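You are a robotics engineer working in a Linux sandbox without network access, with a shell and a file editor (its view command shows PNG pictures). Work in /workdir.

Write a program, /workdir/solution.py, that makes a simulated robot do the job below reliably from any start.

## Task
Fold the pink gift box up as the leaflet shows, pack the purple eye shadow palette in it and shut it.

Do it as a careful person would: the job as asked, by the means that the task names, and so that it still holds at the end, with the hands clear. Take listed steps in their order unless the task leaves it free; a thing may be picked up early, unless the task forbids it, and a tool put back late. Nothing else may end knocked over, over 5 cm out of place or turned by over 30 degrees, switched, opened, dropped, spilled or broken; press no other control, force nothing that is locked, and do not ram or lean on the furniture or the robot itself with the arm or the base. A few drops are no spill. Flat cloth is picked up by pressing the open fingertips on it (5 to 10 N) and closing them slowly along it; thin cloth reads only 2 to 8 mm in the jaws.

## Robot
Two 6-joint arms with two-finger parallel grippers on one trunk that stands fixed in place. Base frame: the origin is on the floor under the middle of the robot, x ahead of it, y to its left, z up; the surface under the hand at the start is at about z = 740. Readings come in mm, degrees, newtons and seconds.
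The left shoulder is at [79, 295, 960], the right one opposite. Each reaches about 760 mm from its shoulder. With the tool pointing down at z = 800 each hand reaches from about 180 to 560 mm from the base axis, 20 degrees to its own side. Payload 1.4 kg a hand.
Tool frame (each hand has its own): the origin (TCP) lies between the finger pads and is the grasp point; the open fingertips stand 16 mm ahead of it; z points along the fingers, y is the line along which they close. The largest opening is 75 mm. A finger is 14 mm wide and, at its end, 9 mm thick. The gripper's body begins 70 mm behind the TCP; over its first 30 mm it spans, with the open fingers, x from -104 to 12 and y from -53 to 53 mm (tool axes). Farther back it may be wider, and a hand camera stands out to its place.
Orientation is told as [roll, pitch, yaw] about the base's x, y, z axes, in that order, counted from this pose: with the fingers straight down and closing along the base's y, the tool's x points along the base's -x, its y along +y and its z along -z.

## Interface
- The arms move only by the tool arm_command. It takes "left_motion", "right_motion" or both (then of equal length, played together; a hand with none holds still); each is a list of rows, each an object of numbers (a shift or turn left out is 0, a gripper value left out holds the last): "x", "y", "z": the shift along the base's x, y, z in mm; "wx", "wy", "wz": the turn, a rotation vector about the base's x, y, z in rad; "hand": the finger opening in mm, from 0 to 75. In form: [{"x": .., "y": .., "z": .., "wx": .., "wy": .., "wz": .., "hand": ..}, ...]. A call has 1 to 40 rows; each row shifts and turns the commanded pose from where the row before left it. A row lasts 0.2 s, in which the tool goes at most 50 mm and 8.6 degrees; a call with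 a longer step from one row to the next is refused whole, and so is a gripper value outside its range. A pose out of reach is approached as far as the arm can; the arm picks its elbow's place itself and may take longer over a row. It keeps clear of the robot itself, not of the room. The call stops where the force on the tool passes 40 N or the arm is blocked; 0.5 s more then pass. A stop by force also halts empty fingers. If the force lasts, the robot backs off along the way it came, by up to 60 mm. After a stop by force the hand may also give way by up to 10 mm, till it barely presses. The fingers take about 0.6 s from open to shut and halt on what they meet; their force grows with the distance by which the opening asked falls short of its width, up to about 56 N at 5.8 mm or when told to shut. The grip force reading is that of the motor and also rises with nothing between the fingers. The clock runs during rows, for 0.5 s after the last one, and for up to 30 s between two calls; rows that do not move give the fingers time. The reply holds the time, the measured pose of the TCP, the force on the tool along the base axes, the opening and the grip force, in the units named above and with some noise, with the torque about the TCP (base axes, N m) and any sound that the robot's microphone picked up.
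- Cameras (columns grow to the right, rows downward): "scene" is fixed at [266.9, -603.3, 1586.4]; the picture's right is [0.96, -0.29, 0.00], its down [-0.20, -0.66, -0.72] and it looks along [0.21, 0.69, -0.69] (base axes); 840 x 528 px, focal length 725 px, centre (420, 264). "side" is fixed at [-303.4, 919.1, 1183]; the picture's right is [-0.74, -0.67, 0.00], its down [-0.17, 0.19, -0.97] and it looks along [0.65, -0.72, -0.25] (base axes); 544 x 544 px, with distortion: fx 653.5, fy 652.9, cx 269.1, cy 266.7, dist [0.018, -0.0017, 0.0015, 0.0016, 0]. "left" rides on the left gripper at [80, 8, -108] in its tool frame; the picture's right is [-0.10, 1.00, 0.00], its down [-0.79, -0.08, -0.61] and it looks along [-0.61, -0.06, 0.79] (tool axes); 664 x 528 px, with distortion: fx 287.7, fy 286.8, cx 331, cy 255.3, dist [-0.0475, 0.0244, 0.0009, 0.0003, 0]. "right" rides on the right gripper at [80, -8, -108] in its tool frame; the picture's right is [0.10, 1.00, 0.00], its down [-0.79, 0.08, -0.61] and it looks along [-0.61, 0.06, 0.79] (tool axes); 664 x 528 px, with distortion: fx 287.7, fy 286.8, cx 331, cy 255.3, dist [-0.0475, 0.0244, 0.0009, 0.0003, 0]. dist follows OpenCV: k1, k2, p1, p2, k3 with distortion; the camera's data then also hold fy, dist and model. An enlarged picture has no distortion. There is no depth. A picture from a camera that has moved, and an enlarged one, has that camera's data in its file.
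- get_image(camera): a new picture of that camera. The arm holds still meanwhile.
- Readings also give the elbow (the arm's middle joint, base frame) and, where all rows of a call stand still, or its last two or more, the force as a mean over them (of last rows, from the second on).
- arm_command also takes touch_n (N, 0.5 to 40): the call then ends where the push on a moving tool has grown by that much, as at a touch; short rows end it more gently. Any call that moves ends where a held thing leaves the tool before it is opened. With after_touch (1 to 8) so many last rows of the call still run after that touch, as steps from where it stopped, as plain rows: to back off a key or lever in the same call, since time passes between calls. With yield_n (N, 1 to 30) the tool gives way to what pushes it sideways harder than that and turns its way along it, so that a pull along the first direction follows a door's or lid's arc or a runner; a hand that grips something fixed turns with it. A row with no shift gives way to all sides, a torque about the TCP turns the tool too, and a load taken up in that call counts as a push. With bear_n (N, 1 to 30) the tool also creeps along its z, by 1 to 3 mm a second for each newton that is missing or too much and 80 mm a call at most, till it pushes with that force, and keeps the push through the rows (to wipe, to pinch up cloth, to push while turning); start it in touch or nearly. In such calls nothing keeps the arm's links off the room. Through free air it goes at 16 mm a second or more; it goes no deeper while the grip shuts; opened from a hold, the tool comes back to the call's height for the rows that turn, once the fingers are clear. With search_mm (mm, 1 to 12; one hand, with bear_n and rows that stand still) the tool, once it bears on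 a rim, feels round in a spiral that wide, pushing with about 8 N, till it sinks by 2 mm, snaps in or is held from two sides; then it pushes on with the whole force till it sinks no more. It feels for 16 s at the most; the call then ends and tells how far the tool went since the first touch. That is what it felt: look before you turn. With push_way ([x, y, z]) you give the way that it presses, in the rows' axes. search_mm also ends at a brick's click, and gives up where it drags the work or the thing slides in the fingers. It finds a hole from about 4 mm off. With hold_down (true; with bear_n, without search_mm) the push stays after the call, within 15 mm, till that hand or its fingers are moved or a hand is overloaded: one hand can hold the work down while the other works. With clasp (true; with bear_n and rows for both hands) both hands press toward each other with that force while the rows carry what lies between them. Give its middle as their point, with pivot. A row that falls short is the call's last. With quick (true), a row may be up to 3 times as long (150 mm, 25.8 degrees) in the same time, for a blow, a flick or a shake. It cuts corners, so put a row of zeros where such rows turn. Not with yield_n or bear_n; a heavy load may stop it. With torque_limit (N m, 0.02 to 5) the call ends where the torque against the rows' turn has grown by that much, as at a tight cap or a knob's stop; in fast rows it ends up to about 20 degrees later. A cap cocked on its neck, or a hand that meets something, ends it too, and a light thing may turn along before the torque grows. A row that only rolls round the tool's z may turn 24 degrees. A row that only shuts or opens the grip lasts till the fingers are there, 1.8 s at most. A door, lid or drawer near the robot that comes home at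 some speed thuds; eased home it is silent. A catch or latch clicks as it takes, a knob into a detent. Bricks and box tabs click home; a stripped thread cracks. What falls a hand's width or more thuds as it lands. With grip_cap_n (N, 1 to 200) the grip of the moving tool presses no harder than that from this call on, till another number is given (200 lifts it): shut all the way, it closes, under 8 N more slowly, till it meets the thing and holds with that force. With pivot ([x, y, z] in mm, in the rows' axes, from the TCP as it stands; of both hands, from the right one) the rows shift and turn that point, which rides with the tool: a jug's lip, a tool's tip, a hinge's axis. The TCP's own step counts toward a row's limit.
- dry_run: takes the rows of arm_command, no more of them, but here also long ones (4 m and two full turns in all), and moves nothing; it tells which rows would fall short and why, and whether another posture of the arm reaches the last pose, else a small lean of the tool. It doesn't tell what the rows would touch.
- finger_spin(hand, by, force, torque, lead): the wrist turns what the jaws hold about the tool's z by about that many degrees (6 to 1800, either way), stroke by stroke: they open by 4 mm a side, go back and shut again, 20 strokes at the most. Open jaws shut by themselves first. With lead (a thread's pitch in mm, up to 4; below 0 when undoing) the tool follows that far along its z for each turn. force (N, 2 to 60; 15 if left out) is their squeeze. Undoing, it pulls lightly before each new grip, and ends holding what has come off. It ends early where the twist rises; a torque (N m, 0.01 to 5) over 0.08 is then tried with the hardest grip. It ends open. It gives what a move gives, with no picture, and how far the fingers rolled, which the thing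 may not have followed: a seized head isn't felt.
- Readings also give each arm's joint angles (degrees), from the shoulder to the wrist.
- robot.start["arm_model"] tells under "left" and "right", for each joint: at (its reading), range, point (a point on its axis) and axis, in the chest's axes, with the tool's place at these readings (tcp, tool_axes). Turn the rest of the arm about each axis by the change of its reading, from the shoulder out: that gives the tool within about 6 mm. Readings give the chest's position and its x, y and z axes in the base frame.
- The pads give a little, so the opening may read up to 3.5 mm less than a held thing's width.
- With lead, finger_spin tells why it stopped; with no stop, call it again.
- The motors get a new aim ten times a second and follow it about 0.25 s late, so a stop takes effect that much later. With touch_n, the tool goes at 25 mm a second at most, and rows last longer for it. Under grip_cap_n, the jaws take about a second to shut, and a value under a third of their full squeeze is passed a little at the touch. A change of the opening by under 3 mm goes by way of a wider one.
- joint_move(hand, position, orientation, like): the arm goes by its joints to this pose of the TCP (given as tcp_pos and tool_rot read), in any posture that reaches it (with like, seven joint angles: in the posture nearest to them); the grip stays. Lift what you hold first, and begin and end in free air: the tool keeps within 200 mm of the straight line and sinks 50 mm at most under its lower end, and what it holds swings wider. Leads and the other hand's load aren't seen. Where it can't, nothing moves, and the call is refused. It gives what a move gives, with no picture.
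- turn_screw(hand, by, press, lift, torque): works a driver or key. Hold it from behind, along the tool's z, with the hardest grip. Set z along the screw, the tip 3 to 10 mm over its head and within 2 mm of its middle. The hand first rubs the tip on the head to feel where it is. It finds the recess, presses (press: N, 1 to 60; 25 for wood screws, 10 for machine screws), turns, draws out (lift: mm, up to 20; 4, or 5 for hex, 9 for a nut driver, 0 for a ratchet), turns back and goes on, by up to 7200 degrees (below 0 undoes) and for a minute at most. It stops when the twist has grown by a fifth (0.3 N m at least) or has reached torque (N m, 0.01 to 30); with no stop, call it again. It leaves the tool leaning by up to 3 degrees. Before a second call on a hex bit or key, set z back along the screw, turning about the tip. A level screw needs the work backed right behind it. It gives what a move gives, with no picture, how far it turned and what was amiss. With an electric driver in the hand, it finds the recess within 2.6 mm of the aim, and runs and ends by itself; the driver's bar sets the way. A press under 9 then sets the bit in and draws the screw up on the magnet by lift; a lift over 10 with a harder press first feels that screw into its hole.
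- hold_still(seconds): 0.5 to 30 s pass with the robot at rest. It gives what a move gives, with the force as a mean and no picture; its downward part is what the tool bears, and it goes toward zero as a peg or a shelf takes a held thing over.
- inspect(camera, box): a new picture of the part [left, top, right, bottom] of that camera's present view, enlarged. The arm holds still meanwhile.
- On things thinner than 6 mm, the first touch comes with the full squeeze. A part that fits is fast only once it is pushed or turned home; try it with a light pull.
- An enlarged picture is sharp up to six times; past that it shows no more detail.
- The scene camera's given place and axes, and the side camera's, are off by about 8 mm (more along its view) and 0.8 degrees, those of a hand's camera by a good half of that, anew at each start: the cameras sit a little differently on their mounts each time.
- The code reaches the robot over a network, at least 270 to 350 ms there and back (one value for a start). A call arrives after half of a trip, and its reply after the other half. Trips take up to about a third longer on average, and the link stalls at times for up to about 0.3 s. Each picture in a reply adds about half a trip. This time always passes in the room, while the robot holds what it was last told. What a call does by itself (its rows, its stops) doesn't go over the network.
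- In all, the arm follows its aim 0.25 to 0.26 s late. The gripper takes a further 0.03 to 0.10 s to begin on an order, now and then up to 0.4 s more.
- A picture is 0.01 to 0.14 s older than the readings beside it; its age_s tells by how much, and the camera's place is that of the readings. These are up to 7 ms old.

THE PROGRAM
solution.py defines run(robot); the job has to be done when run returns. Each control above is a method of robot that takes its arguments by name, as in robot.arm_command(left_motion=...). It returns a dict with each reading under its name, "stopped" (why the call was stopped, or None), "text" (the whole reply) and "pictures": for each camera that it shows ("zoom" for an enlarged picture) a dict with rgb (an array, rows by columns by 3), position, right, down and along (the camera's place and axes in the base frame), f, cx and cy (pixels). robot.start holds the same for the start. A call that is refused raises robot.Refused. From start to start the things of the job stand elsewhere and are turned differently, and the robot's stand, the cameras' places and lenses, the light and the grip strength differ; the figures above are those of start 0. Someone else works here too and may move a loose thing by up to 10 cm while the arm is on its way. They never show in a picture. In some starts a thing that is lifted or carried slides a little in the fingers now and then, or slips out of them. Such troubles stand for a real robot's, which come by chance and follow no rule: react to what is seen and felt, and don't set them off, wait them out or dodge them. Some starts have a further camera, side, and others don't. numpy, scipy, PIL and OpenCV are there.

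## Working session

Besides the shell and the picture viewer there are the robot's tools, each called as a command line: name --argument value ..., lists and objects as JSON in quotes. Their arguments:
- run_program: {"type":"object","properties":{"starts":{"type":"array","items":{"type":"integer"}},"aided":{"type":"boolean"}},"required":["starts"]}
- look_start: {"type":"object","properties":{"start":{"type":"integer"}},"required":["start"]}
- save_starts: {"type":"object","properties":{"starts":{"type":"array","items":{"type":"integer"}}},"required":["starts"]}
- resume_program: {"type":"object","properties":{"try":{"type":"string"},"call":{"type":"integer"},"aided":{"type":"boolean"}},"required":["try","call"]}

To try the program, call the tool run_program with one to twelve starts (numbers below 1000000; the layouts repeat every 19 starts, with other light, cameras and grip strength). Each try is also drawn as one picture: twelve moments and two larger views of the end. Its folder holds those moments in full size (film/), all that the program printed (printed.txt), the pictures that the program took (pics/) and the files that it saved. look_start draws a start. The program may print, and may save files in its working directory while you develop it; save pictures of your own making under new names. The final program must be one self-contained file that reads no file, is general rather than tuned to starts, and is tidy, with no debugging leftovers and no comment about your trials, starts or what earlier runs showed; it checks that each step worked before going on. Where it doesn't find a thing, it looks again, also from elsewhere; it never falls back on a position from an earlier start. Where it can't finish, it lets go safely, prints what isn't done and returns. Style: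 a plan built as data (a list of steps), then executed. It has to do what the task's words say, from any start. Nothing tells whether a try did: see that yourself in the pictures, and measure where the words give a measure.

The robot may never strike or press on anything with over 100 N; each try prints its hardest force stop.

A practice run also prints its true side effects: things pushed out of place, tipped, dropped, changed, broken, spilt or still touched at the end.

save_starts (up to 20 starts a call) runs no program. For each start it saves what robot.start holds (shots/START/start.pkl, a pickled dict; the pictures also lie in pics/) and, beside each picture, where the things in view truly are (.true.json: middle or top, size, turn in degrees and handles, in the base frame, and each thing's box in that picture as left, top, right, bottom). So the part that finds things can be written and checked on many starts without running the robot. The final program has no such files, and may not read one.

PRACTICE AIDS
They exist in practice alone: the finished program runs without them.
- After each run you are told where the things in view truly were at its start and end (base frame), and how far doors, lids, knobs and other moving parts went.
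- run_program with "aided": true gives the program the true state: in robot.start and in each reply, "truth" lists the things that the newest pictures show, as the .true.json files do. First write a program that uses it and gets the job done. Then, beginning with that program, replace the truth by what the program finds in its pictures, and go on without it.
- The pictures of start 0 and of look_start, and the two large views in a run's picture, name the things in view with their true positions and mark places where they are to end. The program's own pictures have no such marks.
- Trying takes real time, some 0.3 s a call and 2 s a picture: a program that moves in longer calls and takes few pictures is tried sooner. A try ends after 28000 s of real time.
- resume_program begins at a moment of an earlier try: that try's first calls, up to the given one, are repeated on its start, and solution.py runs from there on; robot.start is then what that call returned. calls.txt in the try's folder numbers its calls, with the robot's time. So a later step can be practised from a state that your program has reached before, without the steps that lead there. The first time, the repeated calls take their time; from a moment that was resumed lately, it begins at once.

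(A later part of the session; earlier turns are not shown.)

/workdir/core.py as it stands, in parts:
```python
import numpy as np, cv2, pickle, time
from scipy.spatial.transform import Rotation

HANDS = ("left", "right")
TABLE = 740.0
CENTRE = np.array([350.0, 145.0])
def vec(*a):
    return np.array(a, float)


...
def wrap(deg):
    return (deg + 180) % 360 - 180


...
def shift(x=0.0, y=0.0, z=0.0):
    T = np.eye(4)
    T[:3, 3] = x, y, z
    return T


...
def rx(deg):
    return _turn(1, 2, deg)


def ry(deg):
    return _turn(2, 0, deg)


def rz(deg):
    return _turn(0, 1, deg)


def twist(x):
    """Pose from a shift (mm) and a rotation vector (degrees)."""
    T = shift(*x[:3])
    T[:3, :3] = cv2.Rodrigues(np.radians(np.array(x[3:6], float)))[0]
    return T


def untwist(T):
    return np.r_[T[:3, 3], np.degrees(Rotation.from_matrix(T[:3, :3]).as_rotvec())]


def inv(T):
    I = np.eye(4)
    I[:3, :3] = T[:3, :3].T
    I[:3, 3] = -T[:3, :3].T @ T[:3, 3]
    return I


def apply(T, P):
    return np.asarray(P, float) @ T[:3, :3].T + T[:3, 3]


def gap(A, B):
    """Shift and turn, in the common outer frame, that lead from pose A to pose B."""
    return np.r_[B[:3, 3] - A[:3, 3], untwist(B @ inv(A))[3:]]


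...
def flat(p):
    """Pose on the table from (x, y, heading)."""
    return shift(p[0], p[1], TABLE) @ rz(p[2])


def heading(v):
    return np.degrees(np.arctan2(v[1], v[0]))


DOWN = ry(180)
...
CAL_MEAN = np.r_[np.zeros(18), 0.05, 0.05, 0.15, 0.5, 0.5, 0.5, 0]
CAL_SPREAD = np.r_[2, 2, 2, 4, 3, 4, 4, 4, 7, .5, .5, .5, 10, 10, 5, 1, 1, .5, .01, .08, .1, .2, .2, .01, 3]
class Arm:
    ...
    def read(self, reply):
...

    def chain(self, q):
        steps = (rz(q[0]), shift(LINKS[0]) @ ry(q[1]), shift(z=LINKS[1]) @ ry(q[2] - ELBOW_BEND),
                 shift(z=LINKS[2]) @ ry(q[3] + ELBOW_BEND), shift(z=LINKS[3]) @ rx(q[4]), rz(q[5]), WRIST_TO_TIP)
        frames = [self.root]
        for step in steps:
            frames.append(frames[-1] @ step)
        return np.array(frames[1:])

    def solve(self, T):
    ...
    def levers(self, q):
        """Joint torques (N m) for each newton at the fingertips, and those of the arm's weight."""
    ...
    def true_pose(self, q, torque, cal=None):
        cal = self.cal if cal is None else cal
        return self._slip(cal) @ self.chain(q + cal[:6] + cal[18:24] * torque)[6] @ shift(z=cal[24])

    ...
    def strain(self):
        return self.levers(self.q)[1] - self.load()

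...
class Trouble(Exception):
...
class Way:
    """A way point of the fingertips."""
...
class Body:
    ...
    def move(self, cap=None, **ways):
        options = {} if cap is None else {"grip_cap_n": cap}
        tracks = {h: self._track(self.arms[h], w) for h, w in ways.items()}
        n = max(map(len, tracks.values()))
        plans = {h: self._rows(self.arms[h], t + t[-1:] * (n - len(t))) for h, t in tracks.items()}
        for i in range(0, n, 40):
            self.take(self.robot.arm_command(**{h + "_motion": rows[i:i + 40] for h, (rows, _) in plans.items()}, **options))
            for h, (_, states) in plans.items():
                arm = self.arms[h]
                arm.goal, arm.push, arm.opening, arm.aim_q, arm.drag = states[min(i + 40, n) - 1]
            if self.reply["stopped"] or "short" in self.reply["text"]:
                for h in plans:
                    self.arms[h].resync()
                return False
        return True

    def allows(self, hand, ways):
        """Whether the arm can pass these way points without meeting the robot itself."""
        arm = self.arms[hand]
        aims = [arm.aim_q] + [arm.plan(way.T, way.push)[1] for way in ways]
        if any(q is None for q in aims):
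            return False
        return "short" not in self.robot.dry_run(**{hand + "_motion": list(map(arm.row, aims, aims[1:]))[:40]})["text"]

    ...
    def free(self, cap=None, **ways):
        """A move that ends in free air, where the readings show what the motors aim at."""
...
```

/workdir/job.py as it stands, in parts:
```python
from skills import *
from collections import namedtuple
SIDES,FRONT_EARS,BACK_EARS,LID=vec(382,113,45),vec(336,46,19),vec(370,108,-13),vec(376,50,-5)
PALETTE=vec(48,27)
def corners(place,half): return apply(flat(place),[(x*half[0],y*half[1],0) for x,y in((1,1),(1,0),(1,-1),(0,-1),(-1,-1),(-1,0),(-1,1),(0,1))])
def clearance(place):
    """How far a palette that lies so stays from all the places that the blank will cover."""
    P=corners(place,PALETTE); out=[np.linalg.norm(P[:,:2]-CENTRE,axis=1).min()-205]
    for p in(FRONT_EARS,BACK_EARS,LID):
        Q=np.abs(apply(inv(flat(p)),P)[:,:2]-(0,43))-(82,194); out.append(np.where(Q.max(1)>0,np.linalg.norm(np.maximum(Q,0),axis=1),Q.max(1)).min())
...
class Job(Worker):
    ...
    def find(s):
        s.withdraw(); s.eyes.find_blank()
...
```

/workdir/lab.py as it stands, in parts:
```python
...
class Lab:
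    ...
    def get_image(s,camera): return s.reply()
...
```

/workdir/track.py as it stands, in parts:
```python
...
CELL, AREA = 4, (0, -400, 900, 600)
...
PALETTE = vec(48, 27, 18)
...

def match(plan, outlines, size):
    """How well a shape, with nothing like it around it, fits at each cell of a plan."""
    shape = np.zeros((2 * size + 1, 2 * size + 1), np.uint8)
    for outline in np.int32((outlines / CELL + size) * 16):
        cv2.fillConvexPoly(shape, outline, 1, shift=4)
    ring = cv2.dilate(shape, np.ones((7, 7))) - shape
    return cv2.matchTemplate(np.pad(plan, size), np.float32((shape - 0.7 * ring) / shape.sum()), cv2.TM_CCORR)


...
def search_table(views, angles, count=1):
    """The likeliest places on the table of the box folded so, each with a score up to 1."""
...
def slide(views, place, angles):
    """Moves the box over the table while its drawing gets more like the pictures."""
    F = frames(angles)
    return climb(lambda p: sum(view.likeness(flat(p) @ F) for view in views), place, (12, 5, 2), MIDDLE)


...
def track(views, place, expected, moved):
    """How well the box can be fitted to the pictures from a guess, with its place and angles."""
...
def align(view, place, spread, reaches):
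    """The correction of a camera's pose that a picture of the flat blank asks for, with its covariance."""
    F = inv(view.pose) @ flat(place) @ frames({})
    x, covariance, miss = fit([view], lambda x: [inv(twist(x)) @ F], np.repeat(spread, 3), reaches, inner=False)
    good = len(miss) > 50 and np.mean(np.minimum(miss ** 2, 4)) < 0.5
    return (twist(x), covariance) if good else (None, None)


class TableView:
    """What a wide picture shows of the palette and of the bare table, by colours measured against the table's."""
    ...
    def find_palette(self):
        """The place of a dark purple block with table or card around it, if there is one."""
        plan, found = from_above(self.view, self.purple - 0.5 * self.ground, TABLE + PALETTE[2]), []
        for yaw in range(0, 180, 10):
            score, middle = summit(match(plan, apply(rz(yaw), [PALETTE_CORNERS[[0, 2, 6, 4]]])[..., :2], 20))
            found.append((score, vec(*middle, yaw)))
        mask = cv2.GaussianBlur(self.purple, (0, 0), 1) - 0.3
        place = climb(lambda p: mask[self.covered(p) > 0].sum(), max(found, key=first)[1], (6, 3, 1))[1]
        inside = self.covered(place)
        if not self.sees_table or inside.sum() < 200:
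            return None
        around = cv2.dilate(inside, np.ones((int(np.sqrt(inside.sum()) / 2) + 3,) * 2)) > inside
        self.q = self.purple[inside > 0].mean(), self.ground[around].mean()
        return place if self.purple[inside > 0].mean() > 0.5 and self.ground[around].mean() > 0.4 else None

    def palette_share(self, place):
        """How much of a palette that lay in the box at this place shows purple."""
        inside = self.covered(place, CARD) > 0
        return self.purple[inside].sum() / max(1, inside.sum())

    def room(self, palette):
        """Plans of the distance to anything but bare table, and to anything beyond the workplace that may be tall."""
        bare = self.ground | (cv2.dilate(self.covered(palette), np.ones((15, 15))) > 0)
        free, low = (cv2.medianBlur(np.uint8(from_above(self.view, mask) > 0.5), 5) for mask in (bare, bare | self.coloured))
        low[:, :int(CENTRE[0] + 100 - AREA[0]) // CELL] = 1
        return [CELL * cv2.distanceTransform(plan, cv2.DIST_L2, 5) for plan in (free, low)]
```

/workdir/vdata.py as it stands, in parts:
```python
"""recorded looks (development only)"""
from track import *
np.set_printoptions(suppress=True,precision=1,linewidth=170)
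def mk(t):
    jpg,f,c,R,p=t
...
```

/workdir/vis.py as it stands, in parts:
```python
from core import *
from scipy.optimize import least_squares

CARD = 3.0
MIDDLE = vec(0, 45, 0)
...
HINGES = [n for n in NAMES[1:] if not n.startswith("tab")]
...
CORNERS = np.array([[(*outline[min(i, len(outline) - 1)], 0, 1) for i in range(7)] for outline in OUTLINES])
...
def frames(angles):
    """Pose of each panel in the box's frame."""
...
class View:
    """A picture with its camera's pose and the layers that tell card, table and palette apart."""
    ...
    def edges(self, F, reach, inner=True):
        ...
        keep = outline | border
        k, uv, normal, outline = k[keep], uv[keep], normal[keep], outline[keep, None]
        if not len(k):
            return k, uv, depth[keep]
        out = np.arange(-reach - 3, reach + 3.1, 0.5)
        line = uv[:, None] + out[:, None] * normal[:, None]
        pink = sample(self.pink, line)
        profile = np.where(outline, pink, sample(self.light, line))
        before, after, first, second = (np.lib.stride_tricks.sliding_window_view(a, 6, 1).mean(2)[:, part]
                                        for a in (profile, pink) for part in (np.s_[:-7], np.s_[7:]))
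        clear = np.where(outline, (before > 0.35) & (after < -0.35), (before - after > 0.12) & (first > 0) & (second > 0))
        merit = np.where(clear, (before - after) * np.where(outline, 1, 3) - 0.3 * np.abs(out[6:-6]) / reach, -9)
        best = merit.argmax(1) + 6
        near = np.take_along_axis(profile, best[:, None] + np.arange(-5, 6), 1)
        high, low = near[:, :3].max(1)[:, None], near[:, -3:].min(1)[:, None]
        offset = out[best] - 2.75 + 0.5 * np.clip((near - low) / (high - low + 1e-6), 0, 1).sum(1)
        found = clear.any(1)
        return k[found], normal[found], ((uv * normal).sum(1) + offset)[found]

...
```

```bash
cd /workdir; mkdir -p old/ctx12; cp core.py vis.py track.py skills.py job.py see.py dev.py ghost.py old/ctx12/; python - <<'E'
s=open('track.py').read()
s=s.replace("        self.q = self.purple[inside > 0].mean(), self.ground[around].mean()\n","").replace("mean() > 0.5 and self.ground[around].mean() > 0.4","mean() > 0.42 and self.ground[around].mean() > 0.5")
open('track.py','w').write(s)
E
cat > see.py <<'E'
from track import *

FINGER_ENDS = np.array([(x, y, 0) for x in (-7, 7) for y in (-8, 8)])
ZOOM = {"left": (370, 294), "right": (265, 211)}
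PICTURE = vec(664, 528)


class Eyes:
    """What is known of the box and the palette, and the ways to find it out."""

    def __init__(self, body):
        self.robot, self.arms = body.robot, body.arms
        self.box = self.palette = self.room = None
        self.angles, self.moved = dict.fromkeys(HINGES, 0.0), set()
        self.fix = {hand: np.eye(4) for hand in HANDS}
        self.shots, self.touches = [], []

    def base(self):
        return flat(self.box)

    def curl(self):
        """How far the inner wall is turned against the front wall."""
        return self.angles["top"] + self.angles["inner"]

    def camera(self, hand):
        return self.arms[hand].pose() @ self.arms[hand].camera()

    def view(self, camera):
        view = View(self.robot.get_image(camera=camera)["pictures"][camera])
        if camera in HANDS:
            view.pose = self.camera(camera)
        return view

    def close_view(self, hand):
        """An enlarged picture of the box from a hand's camera."""
        lens, size, pose = self.robot.start["pictures"][hand], vec(*ZOOM[hand]), self.camera(hand)
        P = apply(inv(pose) @ self.base(), (CORNERS @ frames(self.angles).transpose(0, 2, 1))[..., :3].reshape(-1, 3))
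        uv = lens["f"] * P[:, :2] / np.maximum(P[:, 2:], 1) + (lens["cx"], lens["cy"])
        corner = np.clip((uv.min(0) + uv.max(0) - size) / 2, 0, PICTURE - size).round()
        box = [int(side) for side in np.r_[corner, corner + size]]
        view = View(self.robot.inspect(camera=hand, box=box)["pictures"]["zoom"])
        view.pose = pose @ self.fix[hand]
        return view

    def find_blank(self, cameras=("scene", "left", "right")):
        """Finds the flat blank anywhere on the table."""
        found = []
        for camera in cameras:
            found += search_table([self.view(camera)], self.angles)
            if found[-1][0] > 0.9:
                break
        score, place = max(found, key=first)
        if score > 0.7:
            self.box = place
        return score > 0.7

    def find_box(self):
        """Follows the box from where it was; failing that, searches the table for it."""
        views = [self.close_view(hand) for hand in HANDS]
        fits = [track(views, self.box, self.angles, self.moved)]
        self.show("fit", views, fits[0])
        if fits[0][0] < 0.92:
            fits.append(track(views, fits[0][1], self.angles, HINGES))
        if max(map(first, fits)) < 0.88:
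            wide = [self.view(hand) for hand in HANDS]
            guesses = [track(wide, place, self.angles, self.moved) for _, place in search_table(wide, self.angles, 3)]
            known, self.box = self.box, max(guesses, key=first)[1]
            fits.append(track([self.close_view(hand) for hand in HANDS], self.box, self.angles, self.moved))
            self.box = known
        quality, place, angles = max(fits, key=first)
        if quality > 0.75:
            self.box, self.angles, self.moved = vec(*place[:2], wrap(place[2])), angles, set()
        return quality > 0.75

    def find_palette(self):
        """Finds the palette in the box or on the table, and notes where the table is free."""
        for camera in ("right", "scene", "left"):
            table = TableView(self.view(camera))
            in_box = camera == "right" and self.angles["back"] > 30 and table.palette_share(self.box) > 0.25
            self.palette = self.box.copy() if in_box else table.find_palette()
            if self.palette is not None:
                self.room = table.room(self.palette)
                return True
        return False

    def room_for(self, place):
        """How much room the palette, and the hand that holds it, would have at a place."""
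        distances = []
        for plan, half in zip(self.room, (PALETTE[:2] + (0, 8), (100, 40))):
            x, y = np.int32((rim_of(place, half) - AREA[:2]) / CELL).T
            distances.append(plan[y.clip(0, plan.shape[0] - 1), x.clip(0, plan.shape[1] - 1)].min())
        return min(distances[0], 10 + 2 * distances[1])

    def survey(self, hand, view):
        """Measures the hand camera's pose over the flat blank and keeps it for the calibration."""
        arm = self.arms[hand]
        correction, covariance = align(view, self.box, (15.0, 4.0), (40, 30, 15, 8, 4, 3))
        if correction is not None:
            weight = np.linalg.inv(np.linalg.cholesky(covariance + np.diag(np.repeat((0.5, 0.15), 3) ** 2)))
            self.shots.append((hand, arm.q.copy(), arm.levers(arm.q)[1], inv(self.base()) @ view.pose @ correction, weight))

    def calibrate(self):
        """Fits the errors of both arms to the surveyed camera poses and the touches; returns what each still misses."""
        arms, guess = self.arms, self.box

        def split(x):
            return {h: CAL_MEAN + CAL_SPREAD * part for h, part in zip(HANDS, np.split(x[3:], 2))}, guess + x[:3] * (20, 20, 5)

        def misses(x):
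            cal, box = split(x)
            seen = [weight @ untwist(inv(flat(box) @ pose) @ arms[h].true_pose(q, load, cal[h]) @ arms[h].camera(cal[h]))
                    for h, q, load, pose, weight in self.shots]
            felt = [[2 * (apply(arms[h].true_pose(q, load, cal[h]), FINGER_ENDS)[:, 2].min() - TABLE - CARD)]
                    for h, q, load in self.touches]
            return seen + felt

        start = np.concatenate([np.zeros(3)] + [(arms[h].cal - CAL_MEAN) / CAL_SPREAD for h in HANDS])
        x = least_squares(lambda x: np.concatenate(misses(x) + [x]), start, max_nfev=6).x
        cal, self.box = split(x)
        for hand in HANDS:
            arms[hand].recalibrate(cal[hand])
        return np.array([np.linalg.norm(miss) for miss in misses(x)])

    def fix_cameras(self):
        """Takes out what error is left of the resting cameras' poses."""
        for hand in HANDS:
            correction = align(self.close_view(hand), self.box, (1.0, 0.3), (15, 8, 4, 3))[0]
            if correction is not None:
                self.fix[hand] = self.fix[hand] @ correction

    def show(self, *a): pass
E
cat > hands.py <<'E'
from see import *

OTHER = {"left": "right", "right": "left"}
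REST = {"left": shift(340, 330, 985) @ rz(-80) @ ry(-10) @ DOWN,
        "right": shift(330, -255, 1010) @ rz(78) @ ry(-22) @ DOWN}
LOOKOUTS = (shift(90, 0, 0), shift(-10, -50, 30), shift(40, 50, 30))


class Hands:
    """Moves of the arms that all of the work shares."""

    def __init__(self, body, eyes):
        self.body, self.eyes, self.arms = body, eyes, body.arms

    def go(self, hand, *ways, cap=None):
        return self.body.move(cap, **{hand: ways})

    def fly(self, hand, *ways):
        return self.body.free(**{hand: ways})

    def must(self, cap=None, **ways):
        """A move of one hand or both that has to get through."""
        if not self.body.move(cap, **ways):
            raise Trouble("a move was stopped")

    def best_roll(self, hand, poses):
        """Of the two ways round to set the fingers across a crease, the one that suits the arm."""
        return max((rz(roll) @ DOWN for roll in (90, -90)), key=lambda G: min(self.arms[hand].margin(T @ G) for T in poses))

    def route(self, hand, T, opening=None, height=None):
        """Way points up, over (turning the wrist the way its range allows) and down to a pose."""
        arm, ways = self.arms[hand], []
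        height = height or (815 if self.eyes.angles["back"] < 10 else 900)

        def above(P):
            for pull in np.arange(0, 0.3, 0.02):
                U = shift(*(arm.root[:2, 3] - P[:2, 3]) * pull, max(0, height - P[2, 3])) @ P
                for out in (0, 20, 40, 60):
                    if arm.margin(shift(out) @ U) > 1:
                        return shift(out) @ U
            raise Trouble("there is no way for the %s arm" % hand)

        step = gap(arm.goal, T)
        if np.linalg.norm(step[:2]) >= 25 or np.linalg.norm(step[3:]) >= 40:
            ways.append(Way(above(arm.goal), speed=150))
            start, end = (arm.plan(above(P), np.zeros(6))[0] for P in (arm.goal, T))
            for q in np.linspace(start, end, int(np.abs(end - start).max() // 15) + 2)[1:]:
                ways.append(Way(above(arm.true_pose(q, arm.levers(q)[1])), opening=opening, speed=200))
        return ways + [Way(T, opening=opening, speed=120)]

    def travel(self, hand, T, opening=None, height=None):
        if not self.fly(hand, *self.route(hand, T, opening, height)):
            raise Trouble("the %s arm was stopped on its way" % hand)

    def can_pass(self, hand, start, *poses):
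        try:
            return self.body.allows(hand, self.route(hand, start) + [Way(T) for T in poses])
        except Trouble:
            return False

    def hover(self, hand, spot, lean):
        """Closed fingertips come to stand just over a spot of the blank; returns their pose on it."""
        place = self.eyes.base() @ twist((*spot, CARD + 1, -lean, 0, 0))
        T = max((place @ rz(turn) @ DOWN for turn in (0, 180)), key=self.arms[hand].margin)
        self.travel(hand, shift(z=10) @ T, 0)
        return T

    def pinch(self, hand, T, opening):
        """Closes the fingers gently on a standing piece of card."""
        self.go(hand, Way(T, opening=opening), Way(T, opening=9, time=0.8), Way(T, opening=0, time=0.4), cap=200)
        if self.arms[hand].width < 0.7:
            raise Trouble("the fingers missed the card")

    def let_go(self):
        """Eases off, opens the fingers and draws both hands back."""
        for hand, arm in self.arms.items():
            T = arm.pose()
            if T[2, 3] > 900:
                continue
            back = max((T @ shift(z=-40), shift(z=40) @ T, T @ shift(z=-20)), key=lambda U: min(2, arm.margin(U)))
            with suppress(Trouble, self.body.robot.Refused):
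                self.go(hand, Way(T, speed=100), Way(T, opening=min(75, arm.width + 22), time=0.6), cap=200)
                self.fly(hand, Way(back))

    def rest(self, offset=np.eye(4)):
        """Brings both hands to the places from which they watch the work."""
        for attempt in range(4):
            try:
                for hand in sorted(HANDS, key=lambda h: self.arms[h].goal[2, 3], reverse=attempt % 2 == 0):
                    if np.abs(gap(self.arms[hand].goal, offset @ REST[hand])).max() > 0.5 or self.arms[hand].opening != 75:
                        self.travel(hand, offset @ REST[hand], 75)
                return
            except (Trouble, self.body.robot.Refused):
                self.let_go()
        raise Trouble("the arms cannot get back")

    def search(self, find, what):
        """Looks for something from the resting places and, failing that, from elsewhere."""
        for offset in (np.eye(4), *LOOKOUTS):
            self.rest(offset)
            if find():
                return self.rest()
        raise Trouble("%s is nowhere to be seen" % what)

    def drag(self):
        """Presses the flat blank with closed fingertips and slides it to the middle of the workplace."""
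        B, before = self.eyes.base(), self.eyes.box
        path, options = np.r_[CENTRE - apply(B, MIDDLE)[:2], 0], []
        for (hand, arm), y, lean in product(self.arms.items(), (0, 78, 150, -78), (0, 12, 24)):
            spot = apply(B, (0, y, CARD))
            T = shift(*spot) @ rz(heading(spot - arm.root[:3, 3])) @ ry(-lean) @ DOWN
            margin = min(arm.margin(shift(*part * path + (0, 0, z)) @ T) for part in (0, 1) for z in (-15, 60))
            options.append((min(20, margin) - lean / 4 - abs(y - 40) / 20, hand, T))
        for _, hand, T in sorted(options, key=first, reverse=True):
            if self.can_pass(hand, shift(z=45) @ T, T, shift(*path) @ T):
                break
        else:
            raise Trouble("no hand reaches the blank")
        arm, press = self.arms[hand], vec(0, 0, -8)
        self.travel(hand, shift(z=45) @ T, 0)
        if self.eyes.find_blank(("scene",)) and np.linalg.norm((self.eyes.box - before)[:2]) > 25:
            return
        for _ in range(2):
            self.must(**{hand: [Way(T), Way(T, press)]})
            T[2, 3] = arm.pose()[2, 3]
        self.show("press", hand, B)
        pull = press + 3.6 * path / np.linalg.norm(path)
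        self.go(hand, Way(T, pull), Way(shift(*path) @ T, pull))
        T = arm.pose()
        self.go(hand, Way(T, speed=100))
        self.fly(hand, Way(shift(z=40) @ T, speed=100))

    def survey_poses(self, hand, dice):
        """Varied postures from which a hand's camera has the blank in view."""
        arm, poses = self.arms[hand], []
        while len(poses) < 8:
            T = shift(*vec(365, 130 if hand == "left" else 50) + dice.uniform(-70, 70, 2), dice.uniform(790, 850))
            T = T @ rx(dice.uniform(-30, 30)) @ ry(dice.uniform(-25, 10)) @ rz(dice.uniform(-130, 130)) @ DOWN
            eye, along = (T @ arm.mount)[:3, 3], (T @ arm.mount)[:3, 2]
            seen = eye[:2] - 0.6 * along[:2] * (eye[2] - TABLE) / along[2]
            if arm.margin(T) > 10 and eye[2] > 850 and eye[0] > 230 and np.linalg.norm(seen - CENTRE) < 130:
                poses.append(T)
        return sorted(poses, key=lambda T: arm.solve(T)[5])

    def touch(self, hand):
        """Feels the height of the flat blank, lightly and then hard."""
        arm, spot = self.arms[hand], apply(self.eyes.base(), MIDDLE) + (10, -55, CARD)
        T = shift(*spot) @ rz(heading(spot - arm.root[:3, 3])) @ ry(-12) @ DOWN
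        self.travel(hand, shift(z=15) @ T, 0)
        self.must(**{hand: [Way(T, speed=40)]})
        for force in (6, 12, 22):
            self.must(**{hand: [Way(T, (0, 0, -force))]})
            self.eyes.touches.append((hand, arm.q.copy(), arm.strain()))
        self.go(hand, Way(T, speed=100))
        self.fly(hand, Way(shift(z=20) @ T, speed=100))

    def measure_arms(self):
        """Looks at the flat blank from many postures and touches it, to learn where the hands truly are."""
        eyes, dice = self.eyes, np.random.RandomState(1)
        eyes.shots, eyes.touches = [], []
        for hand in HANDS:
            self.arms[hand].recalibrate(CAL_MEAN)
            for T in self.survey_poses(hand, dice):
                self.travel(hand, T, 75)
                eyes.survey(hand, eyes.view(hand))
            self.rest()
        if min(sum(shot[0] == hand for shot in eyes.shots) for hand in HANDS) < 5 or eyes.calibrate().max() > 8:
            raise Trouble("the pictures of the blank do not agree")
        self.rest()
        for hand in HANDS:
            eyes.survey(hand, eyes.close_view(hand))
        for hand in HANDS:
            self.touch(hand)
            self.rest()
        misses = eyes.calibrate()
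        self.show("cal", len(misses), misses.max().round(1), eyes.box, misses[-6:], *[self.arms[h].cal[[8, 24]] for h in HANDS])
        if misses.max() > 8:
            raise Trouble("the touches and the pictures do not agree")
        self.rest()
        eyes.fix_cameras()

    def show(self, *a): pass
E
python - <<'E'
s=open('/workdir/core.py').read()
s=s.replace("import numpy as np, cv2, pickle, time\n","from collections import namedtuple\nfrom contextlib import suppress\nfrom itertools import product\n\nimport cv2\nimport numpy as np\nfrom scipy.optimize import least_squares\n")
s=s.replace('''    def chain(self, q):''','''    def recalibrate(self, cal):
        q = self.plan(self.goal, self.push)[0]
        self.cal = cal
        self.goal = self.true_pose(q, self.levers(q)[1])

    def chain(self, q):''')
s=s.replace("max(map(len, tracks.values()))","max(map(len, tracks.values()))")
open('/workdir/core.py','w').write(s)
s=open('/workdir/vis.py').read()
s=s.replace("from scipy.optimize import least_squares\n","")
s=s.replace("before, after, first, second = (","before, after, inside, outside = (").replace("(first > 0) & (second > 0)","(inside > 0) & (outside > 0)")
open('/workdir/vis.py','w').write(s)
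s=open('/workdir/track.py').read()
s=s.replace('''def match(plan''','''def rim_of(place, half):
    """Points around a rectangle that lies at a place."""
    return apply(flat(place), [(x * half[0], y * half[1], 0) for x, y in product((-1, 0, 1), repeat=2)])[:, :2]


def match(plan''')
open('/workdir/track.py','w').write(s)
s=open('/workdir/vdata.py').read()
s=s.replace("from track import *\n","from track import *\nimport pickle,time\n")
open('/workdir/vdata.py','w').write(s)
E
```

```text
(no output)
```

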